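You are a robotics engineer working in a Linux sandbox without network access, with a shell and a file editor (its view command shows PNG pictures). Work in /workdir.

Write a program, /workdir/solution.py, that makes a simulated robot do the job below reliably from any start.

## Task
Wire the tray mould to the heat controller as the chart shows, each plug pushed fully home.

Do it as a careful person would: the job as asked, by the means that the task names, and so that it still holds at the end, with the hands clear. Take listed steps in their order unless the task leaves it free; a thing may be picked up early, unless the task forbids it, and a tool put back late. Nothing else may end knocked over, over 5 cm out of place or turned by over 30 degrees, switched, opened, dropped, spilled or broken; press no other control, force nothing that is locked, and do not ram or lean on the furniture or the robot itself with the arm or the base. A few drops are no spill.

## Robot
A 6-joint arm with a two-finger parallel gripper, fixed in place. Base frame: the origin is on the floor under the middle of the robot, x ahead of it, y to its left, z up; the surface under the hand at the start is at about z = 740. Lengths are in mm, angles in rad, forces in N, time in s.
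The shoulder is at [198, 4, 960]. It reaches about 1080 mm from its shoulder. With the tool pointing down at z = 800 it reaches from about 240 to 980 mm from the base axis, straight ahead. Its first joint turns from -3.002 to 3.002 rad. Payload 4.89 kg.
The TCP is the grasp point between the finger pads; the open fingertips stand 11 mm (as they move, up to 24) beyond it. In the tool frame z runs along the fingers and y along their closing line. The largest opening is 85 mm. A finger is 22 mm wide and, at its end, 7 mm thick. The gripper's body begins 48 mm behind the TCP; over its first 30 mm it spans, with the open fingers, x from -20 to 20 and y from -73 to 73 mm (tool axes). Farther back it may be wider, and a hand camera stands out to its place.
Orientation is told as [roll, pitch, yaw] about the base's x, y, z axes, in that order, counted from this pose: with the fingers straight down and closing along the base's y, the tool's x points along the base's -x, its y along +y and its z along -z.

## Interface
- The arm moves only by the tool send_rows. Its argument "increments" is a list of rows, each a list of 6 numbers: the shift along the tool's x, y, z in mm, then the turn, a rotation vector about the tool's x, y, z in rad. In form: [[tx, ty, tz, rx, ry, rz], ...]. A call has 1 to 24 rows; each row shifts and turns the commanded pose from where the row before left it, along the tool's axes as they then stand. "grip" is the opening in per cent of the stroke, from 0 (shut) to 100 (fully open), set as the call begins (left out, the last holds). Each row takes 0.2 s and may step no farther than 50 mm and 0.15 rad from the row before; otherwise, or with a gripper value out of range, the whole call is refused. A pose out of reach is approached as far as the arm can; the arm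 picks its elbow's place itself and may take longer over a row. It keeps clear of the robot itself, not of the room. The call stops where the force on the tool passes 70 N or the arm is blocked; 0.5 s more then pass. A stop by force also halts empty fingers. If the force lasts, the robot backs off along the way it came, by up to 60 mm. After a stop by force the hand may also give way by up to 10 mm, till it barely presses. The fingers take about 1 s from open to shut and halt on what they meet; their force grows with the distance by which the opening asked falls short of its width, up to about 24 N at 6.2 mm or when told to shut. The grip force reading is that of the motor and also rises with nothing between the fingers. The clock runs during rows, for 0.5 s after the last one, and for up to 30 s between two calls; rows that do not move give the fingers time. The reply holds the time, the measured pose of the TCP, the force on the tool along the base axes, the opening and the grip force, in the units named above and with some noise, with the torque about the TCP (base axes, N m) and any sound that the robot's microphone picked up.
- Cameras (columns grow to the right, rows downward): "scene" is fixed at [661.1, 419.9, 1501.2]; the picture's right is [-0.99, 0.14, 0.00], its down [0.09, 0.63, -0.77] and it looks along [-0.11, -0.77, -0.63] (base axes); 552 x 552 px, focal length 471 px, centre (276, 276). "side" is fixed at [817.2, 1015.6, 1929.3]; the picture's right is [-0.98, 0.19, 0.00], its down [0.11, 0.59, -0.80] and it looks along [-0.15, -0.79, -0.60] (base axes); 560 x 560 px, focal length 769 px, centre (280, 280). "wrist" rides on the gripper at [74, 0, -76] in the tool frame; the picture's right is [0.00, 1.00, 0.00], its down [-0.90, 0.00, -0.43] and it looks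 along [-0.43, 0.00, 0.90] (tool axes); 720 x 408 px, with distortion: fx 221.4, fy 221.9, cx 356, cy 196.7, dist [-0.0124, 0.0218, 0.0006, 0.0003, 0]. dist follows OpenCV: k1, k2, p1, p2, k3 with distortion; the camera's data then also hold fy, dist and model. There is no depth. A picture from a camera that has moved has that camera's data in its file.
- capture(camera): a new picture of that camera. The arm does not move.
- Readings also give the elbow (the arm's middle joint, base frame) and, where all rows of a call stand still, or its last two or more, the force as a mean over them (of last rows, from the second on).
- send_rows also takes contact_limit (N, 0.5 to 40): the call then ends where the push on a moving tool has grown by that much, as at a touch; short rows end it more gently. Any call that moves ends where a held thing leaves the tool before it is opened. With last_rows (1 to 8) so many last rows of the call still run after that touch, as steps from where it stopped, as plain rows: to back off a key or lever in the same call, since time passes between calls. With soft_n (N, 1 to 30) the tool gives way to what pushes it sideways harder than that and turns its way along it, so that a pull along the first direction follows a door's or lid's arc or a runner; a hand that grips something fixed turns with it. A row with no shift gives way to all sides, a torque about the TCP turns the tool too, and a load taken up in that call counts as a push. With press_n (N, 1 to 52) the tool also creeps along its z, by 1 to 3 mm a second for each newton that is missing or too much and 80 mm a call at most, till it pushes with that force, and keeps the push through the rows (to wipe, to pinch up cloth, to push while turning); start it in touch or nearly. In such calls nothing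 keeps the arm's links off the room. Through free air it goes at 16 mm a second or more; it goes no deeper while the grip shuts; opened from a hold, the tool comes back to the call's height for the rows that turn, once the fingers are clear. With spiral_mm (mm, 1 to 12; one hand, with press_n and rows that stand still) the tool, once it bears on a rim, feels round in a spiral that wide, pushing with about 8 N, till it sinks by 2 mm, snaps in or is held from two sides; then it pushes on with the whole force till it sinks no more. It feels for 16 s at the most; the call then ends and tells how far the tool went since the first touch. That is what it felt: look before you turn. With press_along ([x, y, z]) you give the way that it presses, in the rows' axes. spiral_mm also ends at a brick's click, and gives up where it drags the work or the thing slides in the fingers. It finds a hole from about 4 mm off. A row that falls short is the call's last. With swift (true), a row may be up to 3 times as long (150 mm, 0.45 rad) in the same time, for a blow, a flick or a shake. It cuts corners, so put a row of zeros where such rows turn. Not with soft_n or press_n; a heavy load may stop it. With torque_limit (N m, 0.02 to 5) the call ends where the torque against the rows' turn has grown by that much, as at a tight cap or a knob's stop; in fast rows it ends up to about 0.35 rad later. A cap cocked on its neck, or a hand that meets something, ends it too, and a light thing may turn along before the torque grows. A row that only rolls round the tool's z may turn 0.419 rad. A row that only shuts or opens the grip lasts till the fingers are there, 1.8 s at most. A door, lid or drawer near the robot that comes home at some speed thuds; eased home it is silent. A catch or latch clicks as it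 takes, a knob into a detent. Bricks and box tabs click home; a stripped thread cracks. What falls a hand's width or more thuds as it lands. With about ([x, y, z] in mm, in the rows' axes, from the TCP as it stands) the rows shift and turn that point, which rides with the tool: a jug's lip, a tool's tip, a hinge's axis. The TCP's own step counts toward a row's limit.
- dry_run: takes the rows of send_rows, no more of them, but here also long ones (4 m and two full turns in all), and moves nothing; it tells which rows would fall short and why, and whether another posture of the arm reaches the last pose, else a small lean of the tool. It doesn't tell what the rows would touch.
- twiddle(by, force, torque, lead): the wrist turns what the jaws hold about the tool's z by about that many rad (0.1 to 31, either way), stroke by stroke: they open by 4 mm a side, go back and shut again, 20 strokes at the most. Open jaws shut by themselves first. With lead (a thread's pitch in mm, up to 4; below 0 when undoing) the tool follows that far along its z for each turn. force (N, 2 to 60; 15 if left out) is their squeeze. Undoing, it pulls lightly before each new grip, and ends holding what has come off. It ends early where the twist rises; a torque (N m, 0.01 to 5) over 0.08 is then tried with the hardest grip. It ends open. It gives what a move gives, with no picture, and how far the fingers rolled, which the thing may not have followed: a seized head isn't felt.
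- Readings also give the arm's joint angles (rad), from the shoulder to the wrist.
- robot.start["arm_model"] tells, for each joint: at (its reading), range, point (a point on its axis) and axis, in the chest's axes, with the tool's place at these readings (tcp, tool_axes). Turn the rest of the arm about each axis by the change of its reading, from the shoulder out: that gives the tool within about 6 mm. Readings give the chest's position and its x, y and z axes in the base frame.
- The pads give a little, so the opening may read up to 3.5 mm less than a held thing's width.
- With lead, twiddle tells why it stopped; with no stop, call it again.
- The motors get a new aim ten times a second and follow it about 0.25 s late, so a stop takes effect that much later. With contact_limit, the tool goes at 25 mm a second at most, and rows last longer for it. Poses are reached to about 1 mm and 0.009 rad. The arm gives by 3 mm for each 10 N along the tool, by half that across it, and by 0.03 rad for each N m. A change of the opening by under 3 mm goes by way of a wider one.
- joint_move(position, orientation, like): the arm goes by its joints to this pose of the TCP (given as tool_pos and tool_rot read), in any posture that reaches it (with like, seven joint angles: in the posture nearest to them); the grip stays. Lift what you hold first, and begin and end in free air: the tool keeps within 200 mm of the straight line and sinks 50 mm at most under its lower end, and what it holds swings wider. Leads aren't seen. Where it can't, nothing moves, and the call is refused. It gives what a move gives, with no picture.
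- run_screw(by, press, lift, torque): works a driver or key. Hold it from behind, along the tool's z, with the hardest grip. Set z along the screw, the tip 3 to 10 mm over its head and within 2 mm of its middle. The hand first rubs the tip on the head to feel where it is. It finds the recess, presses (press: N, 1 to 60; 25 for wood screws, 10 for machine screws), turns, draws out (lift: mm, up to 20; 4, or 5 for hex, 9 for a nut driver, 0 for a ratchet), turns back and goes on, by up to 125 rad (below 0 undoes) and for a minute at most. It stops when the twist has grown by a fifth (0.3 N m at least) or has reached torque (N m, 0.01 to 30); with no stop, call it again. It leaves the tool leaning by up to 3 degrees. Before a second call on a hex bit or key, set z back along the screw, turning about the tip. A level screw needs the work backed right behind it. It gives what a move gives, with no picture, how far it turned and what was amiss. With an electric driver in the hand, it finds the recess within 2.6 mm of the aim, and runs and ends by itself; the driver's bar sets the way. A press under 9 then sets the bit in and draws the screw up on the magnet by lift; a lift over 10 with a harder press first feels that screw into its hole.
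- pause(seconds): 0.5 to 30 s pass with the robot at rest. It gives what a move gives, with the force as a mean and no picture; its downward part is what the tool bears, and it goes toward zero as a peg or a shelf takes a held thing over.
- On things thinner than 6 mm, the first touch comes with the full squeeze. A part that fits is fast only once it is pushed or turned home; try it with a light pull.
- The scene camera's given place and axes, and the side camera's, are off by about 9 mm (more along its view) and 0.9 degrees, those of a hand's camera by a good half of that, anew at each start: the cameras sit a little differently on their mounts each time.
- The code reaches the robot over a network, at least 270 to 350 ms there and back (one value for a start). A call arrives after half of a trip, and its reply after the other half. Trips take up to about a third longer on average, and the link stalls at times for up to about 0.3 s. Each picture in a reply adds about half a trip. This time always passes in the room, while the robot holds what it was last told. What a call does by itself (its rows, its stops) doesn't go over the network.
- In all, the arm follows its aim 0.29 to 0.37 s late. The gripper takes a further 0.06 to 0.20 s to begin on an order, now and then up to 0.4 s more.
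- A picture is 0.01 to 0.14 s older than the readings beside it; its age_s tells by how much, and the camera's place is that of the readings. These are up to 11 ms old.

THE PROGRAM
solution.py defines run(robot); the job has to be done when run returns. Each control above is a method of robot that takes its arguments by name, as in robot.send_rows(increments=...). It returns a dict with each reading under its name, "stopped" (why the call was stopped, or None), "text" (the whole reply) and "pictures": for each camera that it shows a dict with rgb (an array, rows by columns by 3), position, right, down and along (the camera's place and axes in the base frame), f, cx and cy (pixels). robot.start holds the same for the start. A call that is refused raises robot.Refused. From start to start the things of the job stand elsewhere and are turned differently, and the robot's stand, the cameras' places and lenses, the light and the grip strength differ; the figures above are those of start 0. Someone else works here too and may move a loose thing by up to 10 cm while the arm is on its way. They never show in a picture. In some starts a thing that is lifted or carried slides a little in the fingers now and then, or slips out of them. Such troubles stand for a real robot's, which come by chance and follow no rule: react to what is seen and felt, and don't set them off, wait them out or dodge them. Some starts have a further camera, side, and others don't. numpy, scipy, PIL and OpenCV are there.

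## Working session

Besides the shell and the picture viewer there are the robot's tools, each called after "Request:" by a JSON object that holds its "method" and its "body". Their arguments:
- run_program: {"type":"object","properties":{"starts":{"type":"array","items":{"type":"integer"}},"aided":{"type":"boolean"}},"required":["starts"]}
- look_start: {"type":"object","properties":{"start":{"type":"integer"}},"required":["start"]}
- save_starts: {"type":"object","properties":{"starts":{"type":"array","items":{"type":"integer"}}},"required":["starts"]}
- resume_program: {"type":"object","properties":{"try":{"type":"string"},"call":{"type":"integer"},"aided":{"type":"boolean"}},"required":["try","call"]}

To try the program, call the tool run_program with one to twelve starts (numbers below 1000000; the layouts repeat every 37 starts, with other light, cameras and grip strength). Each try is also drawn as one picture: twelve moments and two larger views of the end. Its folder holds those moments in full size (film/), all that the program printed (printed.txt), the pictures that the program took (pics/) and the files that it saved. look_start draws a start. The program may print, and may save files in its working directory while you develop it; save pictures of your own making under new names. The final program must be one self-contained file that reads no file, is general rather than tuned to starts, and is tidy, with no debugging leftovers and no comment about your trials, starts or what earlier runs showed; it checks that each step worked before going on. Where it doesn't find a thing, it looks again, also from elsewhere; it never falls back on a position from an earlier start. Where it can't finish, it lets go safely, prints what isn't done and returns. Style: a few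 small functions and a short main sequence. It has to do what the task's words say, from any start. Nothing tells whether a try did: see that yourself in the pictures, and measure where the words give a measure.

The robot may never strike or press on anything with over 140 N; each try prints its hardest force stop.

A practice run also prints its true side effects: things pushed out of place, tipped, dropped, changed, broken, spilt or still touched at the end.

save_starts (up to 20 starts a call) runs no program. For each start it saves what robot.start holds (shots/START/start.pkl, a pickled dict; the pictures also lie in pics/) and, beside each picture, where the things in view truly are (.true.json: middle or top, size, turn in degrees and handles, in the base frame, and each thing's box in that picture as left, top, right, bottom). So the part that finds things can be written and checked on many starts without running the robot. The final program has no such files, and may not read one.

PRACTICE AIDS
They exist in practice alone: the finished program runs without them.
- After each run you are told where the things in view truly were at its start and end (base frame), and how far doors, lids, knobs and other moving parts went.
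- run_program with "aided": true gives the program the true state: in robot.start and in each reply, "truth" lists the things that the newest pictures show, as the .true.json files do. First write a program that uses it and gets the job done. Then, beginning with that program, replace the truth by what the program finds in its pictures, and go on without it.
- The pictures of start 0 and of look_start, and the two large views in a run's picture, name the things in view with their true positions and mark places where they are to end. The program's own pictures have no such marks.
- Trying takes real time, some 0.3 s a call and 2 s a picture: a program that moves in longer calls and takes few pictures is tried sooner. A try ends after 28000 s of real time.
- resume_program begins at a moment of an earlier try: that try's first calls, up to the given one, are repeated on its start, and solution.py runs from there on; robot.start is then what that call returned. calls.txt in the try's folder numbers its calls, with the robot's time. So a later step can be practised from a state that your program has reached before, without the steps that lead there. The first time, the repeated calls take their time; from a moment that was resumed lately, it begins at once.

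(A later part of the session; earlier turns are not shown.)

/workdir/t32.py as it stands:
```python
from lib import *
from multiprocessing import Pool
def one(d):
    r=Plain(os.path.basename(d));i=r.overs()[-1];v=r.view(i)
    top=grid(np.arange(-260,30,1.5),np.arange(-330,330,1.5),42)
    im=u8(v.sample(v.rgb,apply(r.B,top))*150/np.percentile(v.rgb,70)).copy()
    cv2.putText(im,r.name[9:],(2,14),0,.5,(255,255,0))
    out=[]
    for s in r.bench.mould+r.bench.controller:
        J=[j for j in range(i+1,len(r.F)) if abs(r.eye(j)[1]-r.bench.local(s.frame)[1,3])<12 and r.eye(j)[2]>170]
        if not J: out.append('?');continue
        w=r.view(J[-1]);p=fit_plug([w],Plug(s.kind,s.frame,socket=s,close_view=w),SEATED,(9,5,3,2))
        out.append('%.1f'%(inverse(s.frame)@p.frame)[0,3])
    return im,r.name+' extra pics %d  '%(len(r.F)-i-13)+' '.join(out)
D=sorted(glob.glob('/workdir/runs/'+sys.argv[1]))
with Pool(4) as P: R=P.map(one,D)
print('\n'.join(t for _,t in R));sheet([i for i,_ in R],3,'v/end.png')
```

Request:
{"method": "run_program", "body": {"starts": [259,260,261,262,263,264,265,266,267,268,269,297]}}

```text
start 259: the program ran to its end; ended at 851 s after 447 calls; force stops 0; side effects: none; picture: runs/025_start259/film.png
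truly, at the start (base frame, mm): heater lead middle [422.0, -223.0, 744.0]; heater plug middle [610.0, -23.0, 749.0], turned -43.0 degrees; heater plug middle [233.0, -422.0, 749.0], turned 137.0 degrees; sensor lead middle [458.0, -257.0, 744.0]; sensor plug middle [651.0, -62.0, 746.0], turned -45.0 degrees; sensor plug middle [265.0, -451.0, 746.0], turned 133.0 degrees; heater lead middle [477.0, -326.0, 744.0]; heater plug middle [662.0, -123.0, 749.0], turned -49.0 degrees; heater plug middle [295.0, -531.0, 749.0], turned 138.0 degrees; sensor lead middle [386.0, -370.0, 744.0]; sensor plug middle [645.0, -285.0, 747.0], turned -74.0 degrees; sensor plug middle [158.0, -509.0, 746.0], turned 135.0 degrees; heater lead middle [458.0, -419.0, 744.0]; heater plug middle [648.0, -221.0, 749.0], turned -44.0 degrees; heater plug middle [268.0, -617.0, 749.0], turned 136.0 degrees; sensor lead middle [582.0, -371.0, 743.0]
truly, at the end (base frame, mm): heater lead middle [562.0, -257.0, 764.0]; heater plug middle [768.0, -214.0, 782.0], turned -135.0 degrees; heater plug middle [522.0, -460.0, 782.0], turned -135.0 degrees; sensor lead middle [433.0, -380.0, 762.0]; sensor plug middle [612.0, -369.0, 782.0], turned -135.0 degrees; sensor plug middle [459.0, -522.0, 782.0], turned -135.0 degrees; heater lead middle [488.0, -298.0, 758.0]; heater plug middle [644.0, -338.0, 782.0], turned -135.0 degrees; heater plug middle [553.0, -429.0, 782.0], turned -135.0 degrees; sensor lead middle [462.0, -373.0, 764.0]; sensor plug middle [674.0, -307.0, 782.0], turned -135.0 degrees; sensor plug middle [397.0, -584.0, 782.0], turned -135.0 degrees; heater lead middle [506.0, -303.0, 757.0]; heater plug middle [706.0, -276.0, 782.0], turned -135.0 degrees; heater plug middle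 [491.0, -491.0, 782.0], turned -135.0 degrees; sensor lead middle [532.0, -348.0, 757.0]
All six leads are wired as the chart shows.

start 260: the program ran to its end; ended at 1163 s after 608 calls; force stops 0; side effects: none; picture: runs/025_start260/film.png
truly, at the start (base frame, mm): heater lead middle [556.0, -220.0, 745.0]; heater plug middle [763.0, -44.0, 749.0], turned -45.0 degrees; heater plug middle [345.0, -391.0, 749.0], turned 135.0 degrees; sensor lead middle [498.0, -300.0, 743.0]; sensor plug middle [707.0, -126.0, 747.0], turned -57.0 degrees; sensor plug middle [327.0, -512.0, 746.0], turned 147.0 degrees; heater lead middle [412.0, -347.0, 744.0]; heater plug middle [599.0, -146.0, 749.0], turned -45.0 degrees; heater plug middle [232.0, -554.0, 749.0], turned 142.0 degrees; sensor lead middle [658.0, -356.0, 743.0]; sensor plug middle [848.0, -159.0, 746.0], turned -42.0 degrees; sensor plug middle [474.0, -560.0, 750.0], turned 139.0 degrees; heater lead middle [492.0, -384.0, 744.0]; heater plug middle [679.0, -184.0, 749.0], turned -43.0 degrees; heater plug middle [304.0, -585.0, 749.0], turned 137.0 degrees; sensor lead middle [613.0, -423.0, 744.0]
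truly, at the end (base frame, mm): heater lead middle [533.0, -319.0, 758.0]; heater plug middle [679.0, -374.0, 782.0], turned -135.0 degrees; heater plug middle [588.0, -464.0, 782.0], turned -135.0 degrees; sensor lead middle [479.0, -381.0, 759.0]; sensor plug middle [648.0, -405.0, 782.0], turned -135.0 degrees; sensor plug middle [495.0, -557.0, 782.0], turned -135.0 degrees; heater lead middle [597.0, -292.0, 765.0]; heater plug middle [804.0, -249.0, 782.0], turned -135.0 degrees; heater plug middle [557.0, -495.0, 782.0], turned -135.0 degrees; sensor lead middle [567.0, -383.0, 757.0]; sensor plug middle [772.0, -280.0, 782.0], turned -135.0 degrees; sensor plug middle [464.0, -588.0, 782.0], turned -135.0 degrees; heater lead middle [544.0, -333.0, 758.0]; heater plug middle [741.0, -312.0, 782.0], turned -135.0 degrees; heater plug middle [526.0, -526.0, 782.0], turned -135.0 degrees; sensor lead middle [505.0, -412.0, 757.0]
All six leads are wired as the chart shows.

start 261: the program ran to its end; ended at 807 s after 441 calls; force stops 0; side effects: none; picture: runs/025_start261/film.png
truly, at the start (base frame, mm): heater lead middle [540.0, 32.0, 744.0]; heater plug middle [541.0, 306.0, 749.0], turned 0.0 degrees; heater plug middle [539.0, -243.0, 749.0], turned 180.0 degrees; sensor lead middle [609.0, 247.0, 743.0]; sensor plug middle [628.0, 520.0, 746.0], turned -4.0 degrees; sensor plug middle [590.0, -26.0, 746.0], turned 176.0 degrees; heater lead middle [645.0, 119.0, 744.0]; heater plug middle [649.0, 393.0, 749.0], turned -1.0 degrees; heater plug middle [640.0, -156.0, 749.0], turned 179.0 degrees; sensor lead middle [682.0, 192.0, 743.0]; sensor plug middle [682.0, 466.0, 746.0], turned 0.0 degrees; sensor plug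 middle [682.0, -82.0, 746.0], turned -180.0 degrees; heater lead middle [762.0, 51.0, 744.0]; heater plug middle [736.0, 324.0, 749.0], turned 5.0 degrees; heater plug middle [785.0, -222.0, 749.0], turned -177.0 degrees; sensor lead middle [767.0, 254.0, 744.0]
truly, at the end (base frame, mm): heater lead middle [652.0, 201.0, 760.0]; heater plug middle [794.0, 266.0, 782.0], turned -90.0 degrees; heater plug middle [794.0, 138.0, 782.0], turned -90.0 degrees; sensor lead middle [658.0, 111.0, 759.0]; sensor plug middle [794.0, 223.0, 782.0], turned -90.0 degrees; sensor plug middle [794.0, 7.0, 782.0], turned -90.0 degrees; heater lead middle [680.0, 265.0, 760.0]; heater plug middle [794.0, 442.0, 782.0], turned -90.0 degrees; heater plug middle [794.0, 94.0, 782.0], turned -90.0 degrees; sensor lead middle [694.0, 115.0, 763.0]; sensor plug middle [794.0, 311.0, 782.0], turned -90.0 degrees; sensor plug middle [794.0, -81.0, 782.0], turned -90.0 degrees; heater lead middle [675.0, 192.0, 756.0]; heater plug middle [794.0, 354.0, 782.0], turned -90.0 degrees; heater plug middle [794.0, 50.0, 782.0], turned -90.0 degrees; sensor lead middle [717.0, 179.0, 767.0]
All six leads are wired as the chart shows.

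start 262: the program ran to its end; ended at 799 s after 420 calls; force stops 0; side effects: none; picture: runs/025_start262/film.png
truly, at the start (base frame, mm): heater lead middle [487.0, -244.0, 744.0]; heater plug middle [684.0, -54.0, 749.0], turned -46.0 degrees; heater plug middle [289.0, -435.0, 749.0], turned 134.0 degrees; sensor lead middle [463.0, -345.0, 743.0]; sensor plug middle [638.0, -134.0, 746.0], turned -39.0 degrees; sensor plug middle [289.0, -557.0, 746.0], turned 143.0 degrees; heater lead middle [558.0, -283.0, 744.0]; heater plug middle [750.0, -87.0, 749.0], turned -43.0 degrees; heater plug middle [371.0, -484.0, 749.0], turned 139.0 degrees; sensor lead middle [583.0, -311.0, 743.0]; sensor plug middle [776.0, -117.0, 746.0], turned -45.0 degrees; sensor plug middle [389.0, -505.0, 746.0], turned 135.0 degrees; heater lead middle [601.0, -356.0, 744.0]; heater plug middle [791.0, -158.0, 749.0], turned -44.0 degrees; heater plug middle [411.0, -554.0, 749.0], turned 136.0 degrees; sensor lead middle [642.0, -382.0, 743.0]
truly, at the end (base frame, mm): heater lead middle [566.0, -285.0, 760.0]; heater plug middle [715.0, -338.0, 782.0], turned -135.0 degrees; heater plug middle [624.0, -429.0, 782.0], turned -135.0 degrees; sensor lead middle [508.0, -351.0, 758.0]; sensor plug middle [683.0, -369.0, 782.0], turned -135.0 degrees; sensor plug middle [530.0, -522.0, 782.0], turned -135.0 degrees; heater lead middle [580.0, -297.0, 758.0]; heater plug middle [777.0, -276.0, 782.0], turned -135.0 degrees; heater plug middle [561.0, -491.0, 781.0], turned -134.0 degrees; sensor lead middle [539.0, -372.0, 763.0]; sensor plug middle [745.0, -307.0, 782.0], turned -135.0 degrees; sensor plug middle [468.0, -584.0, 782.0], turned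 -135.0 degrees; heater lead middle [634.0, -261.0, 757.0]; heater plug middle [839.0, -214.0, 782.0], turned -135.0 degrees; heater plug middle [593.0, -460.0, 782.0], turned -135.0 degrees; sensor lead middle [603.0, -349.0, 757.0]
All six leads are wired as the chart shows.

start 263: the program ran to its end; ended at 758 s after 404 calls; force stops 0; side effects: none; picture: runs/025_start263/film.png
truly, at the start (base frame, mm): heater lead middle [475.0, -367.0, 744.0]; heater plug middle [674.0, -177.0, 749.0], turned -46.0 degrees; heater plug middle [277.0, -556.0, 749.0], turned 134.0 degrees; sensor lead middle [563.0, -362.0, 743.0]; sensor plug middle [757.0, -168.0, 746.0], turned -45.0 degrees; sensor plug middle [369.0, -556.0, 746.0], turned 135.0 degrees; heater lead middle [576.0, -421.0, 744.0]; heater plug middle [761.0, -218.0, 749.0], turned -42.0 degrees; heater plug middle [389.0, -622.0, 749.0], turned 137.0 degrees; sensor lead middle [543.0, -503.0, 743.0]; sensor plug middle [740.0, -312.0, 746.0], turned -47.0 degrees; sensor plug middle [339.0, -684.0, 746.0], turned 121.0 degrees; heater lead middle [631.0, -448.0, 744.0]; heater plug middle [826.0, -255.0, 749.0], turned -45.0 degrees; heater plug middle [436.0, -641.0, 749.0], turned 135.0 degrees; sensor lead middle [675.0, -487.0, 743.0]
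truly, at the end (base frame, mm): heater lead middle [600.0, -393.0, 760.0]; heater plug middle [750.0, -444.0, 782.0], turned -135.0 degrees; heater plug middle [659.0, -535.0, 782.0], turned -135.0 degrees; sensor lead middle [546.0, -455.0, 758.0]; sensor plug middle [718.0, -475.0, 782.0], turned -135.0 degrees; sensor plug middle [565.0, -628.0, 782.0], turned -135.0 degrees; heater lead middle [669.0, -364.0, 759.0]; heater plug middle [874.0, -320.0, 782.0], turned -135.0 degrees; heater plug middle [628.0, -566.0, 782.0], turned -135.0 degrees; sensor lead middle [579.0, -476.0, 759.0]; sensor plug middle [781.0, -413.0, 782.0], turned -135.0 degrees; sensor plug middle [503.0, -690.0, 782.0], turned -135.0 degrees; heater lead middle [612.0, -422.0, 757.0]; heater plug middle [812.0, -382.0, 782.0], turned -135.0 degrees; heater plug middle [597.0, -597.0, 781.0], turned -135.0 degrees; sensor lead middle [639.0, -455.0, 756.0]
Looking again, since a plug slipped from the fingers.
All six leads are wired as the chart shows.

start 264: the program ran to its end; ended at 746 s after 401 calls; force stops 0; side effects: none; picture: runs/025_start264/film.png
truly, at the start (base frame, mm): heater lead middle [600.0, -215.0, 744.0]; heater plug middle [809.0, -36.0, 749.0], turned -49.0 degrees; heater plug middle [393.0, -395.0, 749.0], turned 131.0 degrees; sensor lead middle [704.0, -202.0, 743.0]; sensor plug middle [922.0, -37.0, 746.0], turned -53.0 degrees; sensor plug middle [486.0, -367.0, 746.0], turned 127.0 degrees; heater lead middle [570.0, -343.0, 745.0]; heater plug middle [760.0, -145.0, 749.0], turned -44.0 degrees; heater plug middle [380.0, -541.0, 749.0], turned 136.0 degrees; sensor lead middle [653.0, -311.0, 743.0]; sensor plug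 middle [847.0, -118.0, 746.0], turned -45.0 degrees; sensor plug middle [460.0, -505.0, 746.0], turned 135.0 degrees; heater lead middle [688.0, -380.0, 744.0]; heater plug middle [898.0, -204.0, 749.0], turned -50.0 degrees; heater plug middle [477.0, -556.0, 749.0], turned 130.0 degrees; sensor lead middle [772.0, -347.0, 743.0]
truly, at the end (base frame, mm): heater lead middle [625.0, -303.0, 759.0]; heater plug middle [785.0, -338.0, 782.0], turned -135.0 degrees; heater plug middle [695.0, -429.0, 782.0], turned -135.0 degrees; sensor lead middle [626.0, -329.0, 763.0]; sensor plug middle [754.0, -369.0, 782.0], turned -135.0 degrees; sensor plug middle [601.0, -522.0, 782.0], turned -135.0 degrees; heater lead middle [702.0, -261.0, 760.0]; heater plug middle [910.0, -214.0, 782.0], turned -135.0 degrees; heater plug middle [664.0, -460.0, 782.0], turned -135.0 degrees; sensor lead middle [618.0, -377.0, 760.0]; sensor plug middle [816.0, -307.0, 782.0], turned -135.0 degrees; sensor plug middle [539.0, -584.0, 782.0], turned -135.0 degrees; heater lead middle [648.0, -315.0, 755.0]; heater plug middle [847.0, -276.0, 782.0], turned -135.0 degrees; heater plug middle [632.0, -491.0, 782.0], turned -135.0 degrees; sensor lead middle [670.0, -345.0, 765.0]
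Looking again, since a plug slipped from the fingers.
All six leads are wired as the chart shows.

start 265: the program ran to its end; ended at 879 s after 461 calls; force stops 0; side effects: none; picture: runs/025_start265/film.png
truly, at the start (base frame, mm): heater lead middle [524.0, -341.0, 744.0]; heater plug middle [703.0, -133.0, 749.0], turned -41.0 degrees; heater plug middle [346.0, -549.0, 749.0], turned 139.0 degrees; sensor lead middle [614.0, -310.0, 743.0]; sensor plug middle [813.0, -122.0, 746.0], turned -47.0 degrees; sensor plug middle [415.0, -498.0, 746.0], turned 133.0 degrees; heater lead middle [568.0, -426.0, 744.0]; heater plug middle [748.0, -219.0, 749.0], turned -41.0 degrees; heater plug middle [388.0, -633.0, 749.0], turned 139.0 degrees; sensor lead middle [699.0, -390.0, 743.0]; sensor plug middle [905.0, -214.0, 746.0], turned -45.0 degrees; sensor plug middle [480.0, -552.0, 746.0], turned 129.0 degrees; heater lead middle [644.0, -478.0, 745.0]; heater plug middle [811.0, -265.0, 749.0], turned -29.0 degrees; heater plug middle [452.0, -672.0, 749.0], turned 139.0 degrees; sensor lead middle [612.0, -555.0, 743.0]
truly, at the end (base frame, mm): heater lead middle [668.0, -363.0, 765.0]; heater plug middle [874.0, -320.0, 782.0], turned -135.0 degrees; heater plug middle [628.0, -566.0, 783.0], turned -135.0 degrees; sensor lead middle [552.0, -449.0, 759.0]; sensor plug middle [718.0, -475.0, 782.0], turned -135.0 degrees; sensor plug middle [565.0, -628.0, 782.0], turned -135.0 degrees; heater lead middle [601.0, -393.0, 758.0]; heater plug middle [750.0, -444.0, 783.0], turned -136.0 degrees; heater plug middle [659.0, -535.0, 782.0], turned -135.0 degrees; sensor lead middle [634.0, -448.0, 760.0]; sensor plug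 middle [843.0, -351.0, 782.0], turned -135.0 degrees; sensor plug middle [534.0, -659.0, 782.0], turned -135.0 degrees; heater lead middle [618.0, -431.0, 758.0]; heater plug middle [812.0, -382.0, 782.0], turned -135.0 degrees; heater plug middle [597.0, -597.0, 782.0], turned -135.0 degrees; sensor lead middle [577.0, -492.0, 756.0]
Looking again, since a plug slipped from the fingers.
All six leads are wired as the chart shows.

start 266: the program ran to its end; ended at 833 s after 420 calls; force stops 0; side effects: none; picture: runs/025_start266/film.png
truly, at the start (base frame, mm): heater lead middle [331.0, 408.0, 744.0]; heater plug middle [122.0, 585.0, 749.0], turned 50.0 degrees; heater plug middle [541.0, 231.0, 749.0], turned -130.0 degrees; sensor lead middle [256.0, 528.0, 743.0]; sensor plug middle [62.0, 721.0, 746.0], turned 45.0 degrees; sensor plug middle [450.0, 334.0, 746.0], turned -135.0 degrees; heater lead middle [288.0, 584.0, 744.0]; heater plug middle [108.0, 792.0, 749.0], turned 41.0 degrees; heater plug middle [467.0, 377.0, 749.0], turned -139.0 degrees; sensor lead middle [382.0, 504.0, 744.0]; sensor plug middle [184.0, 693.0, 749.0], turned 51.0 degrees; sensor plug middle [571.0, 306.0, 746.0], turned -136.0 degrees; heater lead middle [379.0, 586.0, 744.0]; heater plug middle [186.0, 782.0, 749.0], turned 45.0 degrees; heater plug middle [572.0, 391.0, 749.0], turned -135.0 degrees; sensor lead middle [394.0, 635.0, 743.0]
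truly, at the end (base frame, mm): heater lead middle [288.0, 564.0, 759.0]; heater plug middle [338.0, 714.0, 782.0], turned -45.0 degrees; heater plug middle [429.0, 624.0, 782.0], turned -45.0 degrees; sensor lead middle [349.0, 510.0, 758.0]; sensor plug middle [369.0, 683.0, 782.0], turned -45.0 degrees; sensor plug middle [522.0, 530.0, 782.0], turned -45.0 degrees; heater lead middle [258.0, 634.0, 758.0]; heater plug middle [214.0, 839.0, 782.0], turned -45.0 degrees; heater plug middle [460.0, 593.0, 782.0], turned -45.0 degrees; sensor lead middle [369.0, 542.0, 758.0]; sensor plug middle [307.0, 745.0, 782.0], turned -45.0 degrees; sensor plug middle [584.0, 468.0, 782.0], turned -45.0 degrees; heater lead middle [316.0, 579.0, 757.0]; heater plug middle [276.0, 777.0, 782.0], turned -45.0 degrees; heater plug middle [491.0, 562.0, 782.0], turned -45.0 degrees; sensor lead middle [346.0, 601.0, 761.0]
Looking again, since a plug slipped from the fingers.
All six leads are wired as the chart shows.

start 267: the program ran to its end; ended at 738 s after 380 calls; force stops 0; side effects: none; picture: runs/025_start267/film.png
truly, at the start (base frame, mm): heater lead middle [302.0, 469.0, 744.0]; heater plug middle [106.0, 662.0, 749.0], turned 45.0 degrees; heater plug middle [497.0, 276.0, 749.0], turned -135.0 degrees; sensor lead middle [247.0, 593.0, 743.0]; sensor plug middle [46.0, 780.0, 746.0], turned 47.0 degrees; sensor plug middle [438.0, 398.0, 746.0], turned -140.0 degrees; heater lead middle [325.0, 569.0, 744.0]; heater plug middle [128.0, 760.0, 749.0], turned 44.0 degrees; heater plug middle [515.0, 373.0, 749.0], turned -145.0 degrees; sensor lead middle [436.0, 559.0, 743.0]; sensor plug middle [222.0, 724.0, 746.0], turned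 42.0 degrees; sensor plug middle [651.0, 392.0, 746.0], turned -136.0 degrees; heater lead middle [417.0, 556.0, 745.0]; heater plug middle [258.0, 774.0, 749.0], turned 46.0 degrees; heater plug middle [591.0, 351.0, 749.0], turned -129.0 degrees; sensor lead middle [430.0, 673.0, 743.0]
truly, at the end (base frame, mm): heater lead middle [324.0, 599.0, 760.0]; heater plug middle [374.0, 750.0, 782.0], turned -45.0 degrees; heater plug middle [464.0, 659.0, 782.0], turned -45.0 degrees; sensor lead middle [383.0, 548.0, 758.0]; sensor plug middle [405.0, 718.0, 782.0], turned -45.0 degrees; sensor plug middle [557.0, 566.0, 782.0], turned -45.0 degrees; heater lead middle [293.0, 670.0, 759.0]; heater plug middle [249.0, 874.0, 782.0], turned -45.0 degrees; heater plug middle [495.0, 628.0, 782.0], turned -45.0 degrees; sensor lead middle [408.0, 576.0, 757.0]; sensor plug middle [342.0, 781.0, 782.0], turned -45.0 degrees; sensor plug middle [620.0, 503.0, 782.0], turned -45.0 degrees; heater lead middle [352.0, 615.0, 757.0]; heater plug middle [311.0, 812.0, 782.0], turned -45.0 degrees; heater plug middle [526.0, 597.0, 782.0], turned -45.0 degrees; sensor lead middle [381.0, 638.0, 762.0]
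All six leads are wired as the chart shows.

start 268: the program ran to its end; ended at 799 s after 427 calls; force stops 0; side effects: none; picture: runs/025_start268/film.png
truly, at the start (base frame, mm): heater lead middle [450.0, -361.0, 744.0]; heater plug middle [627.0, -151.0, 749.0], turned -40.0 degrees; heater plug middle [273.0, -571.0, 749.0], turned 140.0 degrees; sensor lead middle [572.0, -281.0, 743.0]; sensor plug middle [762.0, -83.0, 746.0], turned -44.0 degrees; sensor plug middle [382.0, -478.0, 746.0], turned 136.0 degrees; heater lead middle [638.0, -322.0, 744.0]; heater plug middle [847.0, -144.0, 749.0], turned -50.0 degrees; heater plug middle [429.0, -500.0, 749.0], turned 130.0 degrees; sensor lead middle [519.0, -473.0, 743.0]; sensor plug middle [719.0, -285.0, 746.0], turned -47.0 degrees; sensor plug middle [327.0, -669.0, 746.0], turned 137.0 degrees; heater lead middle [616.0, -488.0, 745.0]; heater plug middle [776.0, -267.0, 749.0], turned -39.0 degrees; heater plug middle [421.0, -676.0, 749.0], turned 125.0 degrees; sensor lead middle [671.0, -405.0, 743.0]
truly, at the end (base frame, mm): heater lead middle [562.0, -361.0, 759.0]; heater plug middle [714.0, -409.0, 781.0], turned -135.0 degrees; heater plug middle [624.0, -500.0, 782.0], turned -135.0 degrees; sensor lead middle [514.0, -417.0, 758.0]; sensor plug middle [683.0, -440.0, 782.0], turned -135.0 degrees; sensor plug middle [530.0, -593.0, 782.0], turned -135.0 degrees; heater lead middle [635.0, -328.0, 758.0]; heater plug middle [839.0, -285.0, 782.0], turned -135.0 degrees; heater plug middle [593.0, -531.0, 782.0], turned -135.0 degrees; sensor lead middle [540.0, -444.0, 757.0]; sensor plug middle [745.0, -378.0, 782.0], turned -135.0 degrees;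 sensor plug middle [468.0, -655.0, 782.0], turned -135.0 degrees; heater lead middle [581.0, -387.0, 757.0]; heater plug middle [777.0, -347.0, 782.0], turned -135.0 degrees; heater plug middle [562.0, -562.0, 782.0], turned -135.0 degrees; sensor lead middle [602.0, -418.0, 757.0]
All six leads are wired as the chart shows.

start 269: the program ran to its end; ended at 795 s after 415 calls; force stops 0; side effects: none; picture: runs/025_start269/film.png
truly, at the start (base frame, mm): heater lead middle [547.0, -219.0, 744.0]; heater plug middle [745.0, -28.0, 749.0], turned -46.0 degrees; heater plug middle [349.0, -409.0, 749.0], turned 134.0 degrees; sensor lead middle [598.0, -256.0, 743.0]; sensor plug middle [792.0, -62.0, 746.0], turned -45.0 degrees; sensor plug middle [404.0, -450.0, 746.0], turned 135.0 degrees; heater lead middle [694.0, -237.0, 746.0]; heater plug middle [939.0, -114.0, 749.0], turned -61.0 degrees; heater plug middle [441.0, -342.0, 749.0], turned 110.0 degrees; sensor lead middle [652.0, -312.0, 743.0]; sensor plug middle [846.0, -119.0, 746.0], turned -45.0 degrees; sensor plug middle [459.0, -506.0, 746.0], turned 135.0 degrees; heater lead middle [554.0, -400.0, 745.0]; heater plug middle [786.0, -256.0, 749.0], turned -54.0 degrees; heater plug middle [325.0, -551.0, 749.0], turned 127.0 degrees; sensor lead middle [683.0, -415.0, 743.0]
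truly, at the end (base frame, mm): heater lead middle [704.0, -257.0, 762.0]; heater plug middle [910.0, -214.0, 782.0], turned -135.0 degrees; heater plug middle [664.0, -460.0, 782.0], turned -135.0 degrees; sensor lead middle [580.0, -351.0, 760.0]; sensor plug middle [754.0, -369.0, 782.0], turned -135.0 degrees; sensor plug middle [601.0, -522.0, 782.0], turned -135.0 degrees; heater lead middle [654.0, -307.0, 760.0]; heater plug middle [847.0, -276.0, 782.0], turned -135.0 degrees; heater plug middle [633.0, -491.0, 782.0], turned -135.0 degrees; sensor lead middle [620.0, -368.0, 759.0]; sensor plug middle [816.0, -307.0, 782.0], turned -135.0 degrees; sensor plug middle [539.0, -584.0, 782.0], turned -135.0 degrees; heater lead middle [617.0, -323.0, 757.0]; heater plug middle [785.0, -338.0, 782.0], turned -135.0 degrees; heater plug middle [695.0, -429.0, 782.0], turned -135.0 degrees; sensor lead middle [671.0, -345.0, 763.0]
All six leads are wired as the chart shows.

start 297: the program ran to its end; ended at 1074 s after 565 calls; force stops 0; side effects: none; picture: runs/025_start297/film.png
truly, at the start (base frame, mm): heater lead middle [556.0, -220.0, 745.0]; heater plug middle [763.0, -44.0, 749.0], turned -45.0 degrees; heater plug middle [345.0, -391.0, 749.0], turned 135.0 degrees; sensor lead middle [498.0, -300.0, 743.0]; sensor plug middle [707.0, -126.0, 747.0], turned -57.0 degrees; sensor plug middle [327.0, -512.0, 746.0], turned 147.0 degrees; heater lead middle [412.0, -347.0, 744.0]; heater plug middle [599.0, -146.0, 749.0], turned -45.0 degrees; heater plug middle [232.0, -554.0, 749.0], turned 142.0 degrees; sensor lead middle [658.0, -356.0, 743.0]; sensor plug middle [848.0, -159.0, 746.0], turned -42.0 degrees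; sensor plug middle [474.0, -560.0, 750.0], turned 139.0 degrees; heater lead middle [492.0, -384.0, 744.0]; heater plug middle [679.0, -184.0, 749.0], turned -43.0 degrees; heater plug middle [304.0, -585.0, 749.0], turned 137.0 degrees; sensor lead middle [613.0, -423.0, 744.0]
truly, at the end (base frame, mm): heater lead middle [597.0, -293.0, 763.0]; heater plug middle [804.0, -249.0, 782.0], turned -135.0 degrees; heater plug middle [558.0, -495.0, 782.0], turned -135.0 degrees; sensor lead middle [488.0, -375.0, 761.0]; sensor plug middle [648.0, -404.0, 782.0], turned -135.0 degrees; sensor plug middle [495.0, -557.0, 782.0], turned -135.0 degrees; heater lead middle [543.0, -333.0, 763.0]; heater plug middle [741.0, -312.0, 782.0], turned -135.0 degrees; heater plug middle [526.0, -527.0, 782.0], turned -135.0 degrees; sensor lead middle [517.0, -413.0, 757.0]; sensor plug middle [710.0, -342.0, 782.0], turned -135.0 degrees; sensor plug middle [432.0, -619.0, 781.0], turned -135.0 degrees; heater lead middle [528.0, -330.0, 757.0]; heater plug middle [679.0, -374.0, 782.0], turned -135.0 degrees; heater plug middle [588.0, -464.0, 782.0], turned -135.0 degrees; sensor lead middle [563.0, -381.0, 759.0]
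Looking again, since a plug slid in the fingers.
Looking again, since something is in the fingers' way.
All six leads are wired as the chart shows.
```

```bash
cd /workdir && cp solution.py solution_025.py && cp -r src src_025 && python t32.py '025_*'
```

```text
025_start259 extra pics 0  -0.1 0.3 -0.3 0.3 -0.1 0.3 -0.1 0.0 0.0 0.2 0.4 0.6
025_start260 extra pics 0  0.1 0.2 0.1 0.1 -0.1 -0.1 -0.1 0.0 -0.1 -0.1 -0.1 -0.3
025_start261 extra pics 0  0.2 0.3 0.0 0.5 0.3 0.5 0.4 0.1 0.2 0.4 0.3 0.4
025_start262 extra pics 1  0.2 0.8 0.2 0.4 -0.0 0.6 0.7 -0.2 -0.7 0.3 0.3 0.3
025_start263 extra pics 0  0.6 0.8 0.2 0.5 0.4 0.7 0.4 0.4 0.8 0.5 0.1 0.6
025_start264 extra pics 0  0.3 0.3 -0.3 0.2 0.2 0.5 -0.0 0.0 -0.1 0.3 0.1 0.3
025_start265 extra pics 2  0.1 0.3 -0.0 0.1 -0.5 -0.4 -0.2 -0.5 0.0 -0.0 0.4 0.3
025_start266 extra pics 0  0.3 0.8 0.2 0.4 0.1 0.7 0.5 0.7 0.4 1.0 0.7 0.5
025_start267 extra pics 0  0.2 0.2 -0.3 0.3 0.1 0.1 0.2 -0.0 -0.1 0.4 0.5 0.2
025_start268 extra pics 0  0.1 0.6 -0.2 0.5 -0.0 0.6 0.1 -0.0 0.0 0.5 0.3 0.2
025_start269 extra pics 0  0.3 0.4 0.2 0.9 0.2 0.7 0.6 0.5 0.4 0.6 0.6 0.8
025_start297 extra pics 0  -0.0 0.4 0.0 0.1 -0.2 0.3 0.2 0.0 0.1 0.3 0.3 -0.4
```

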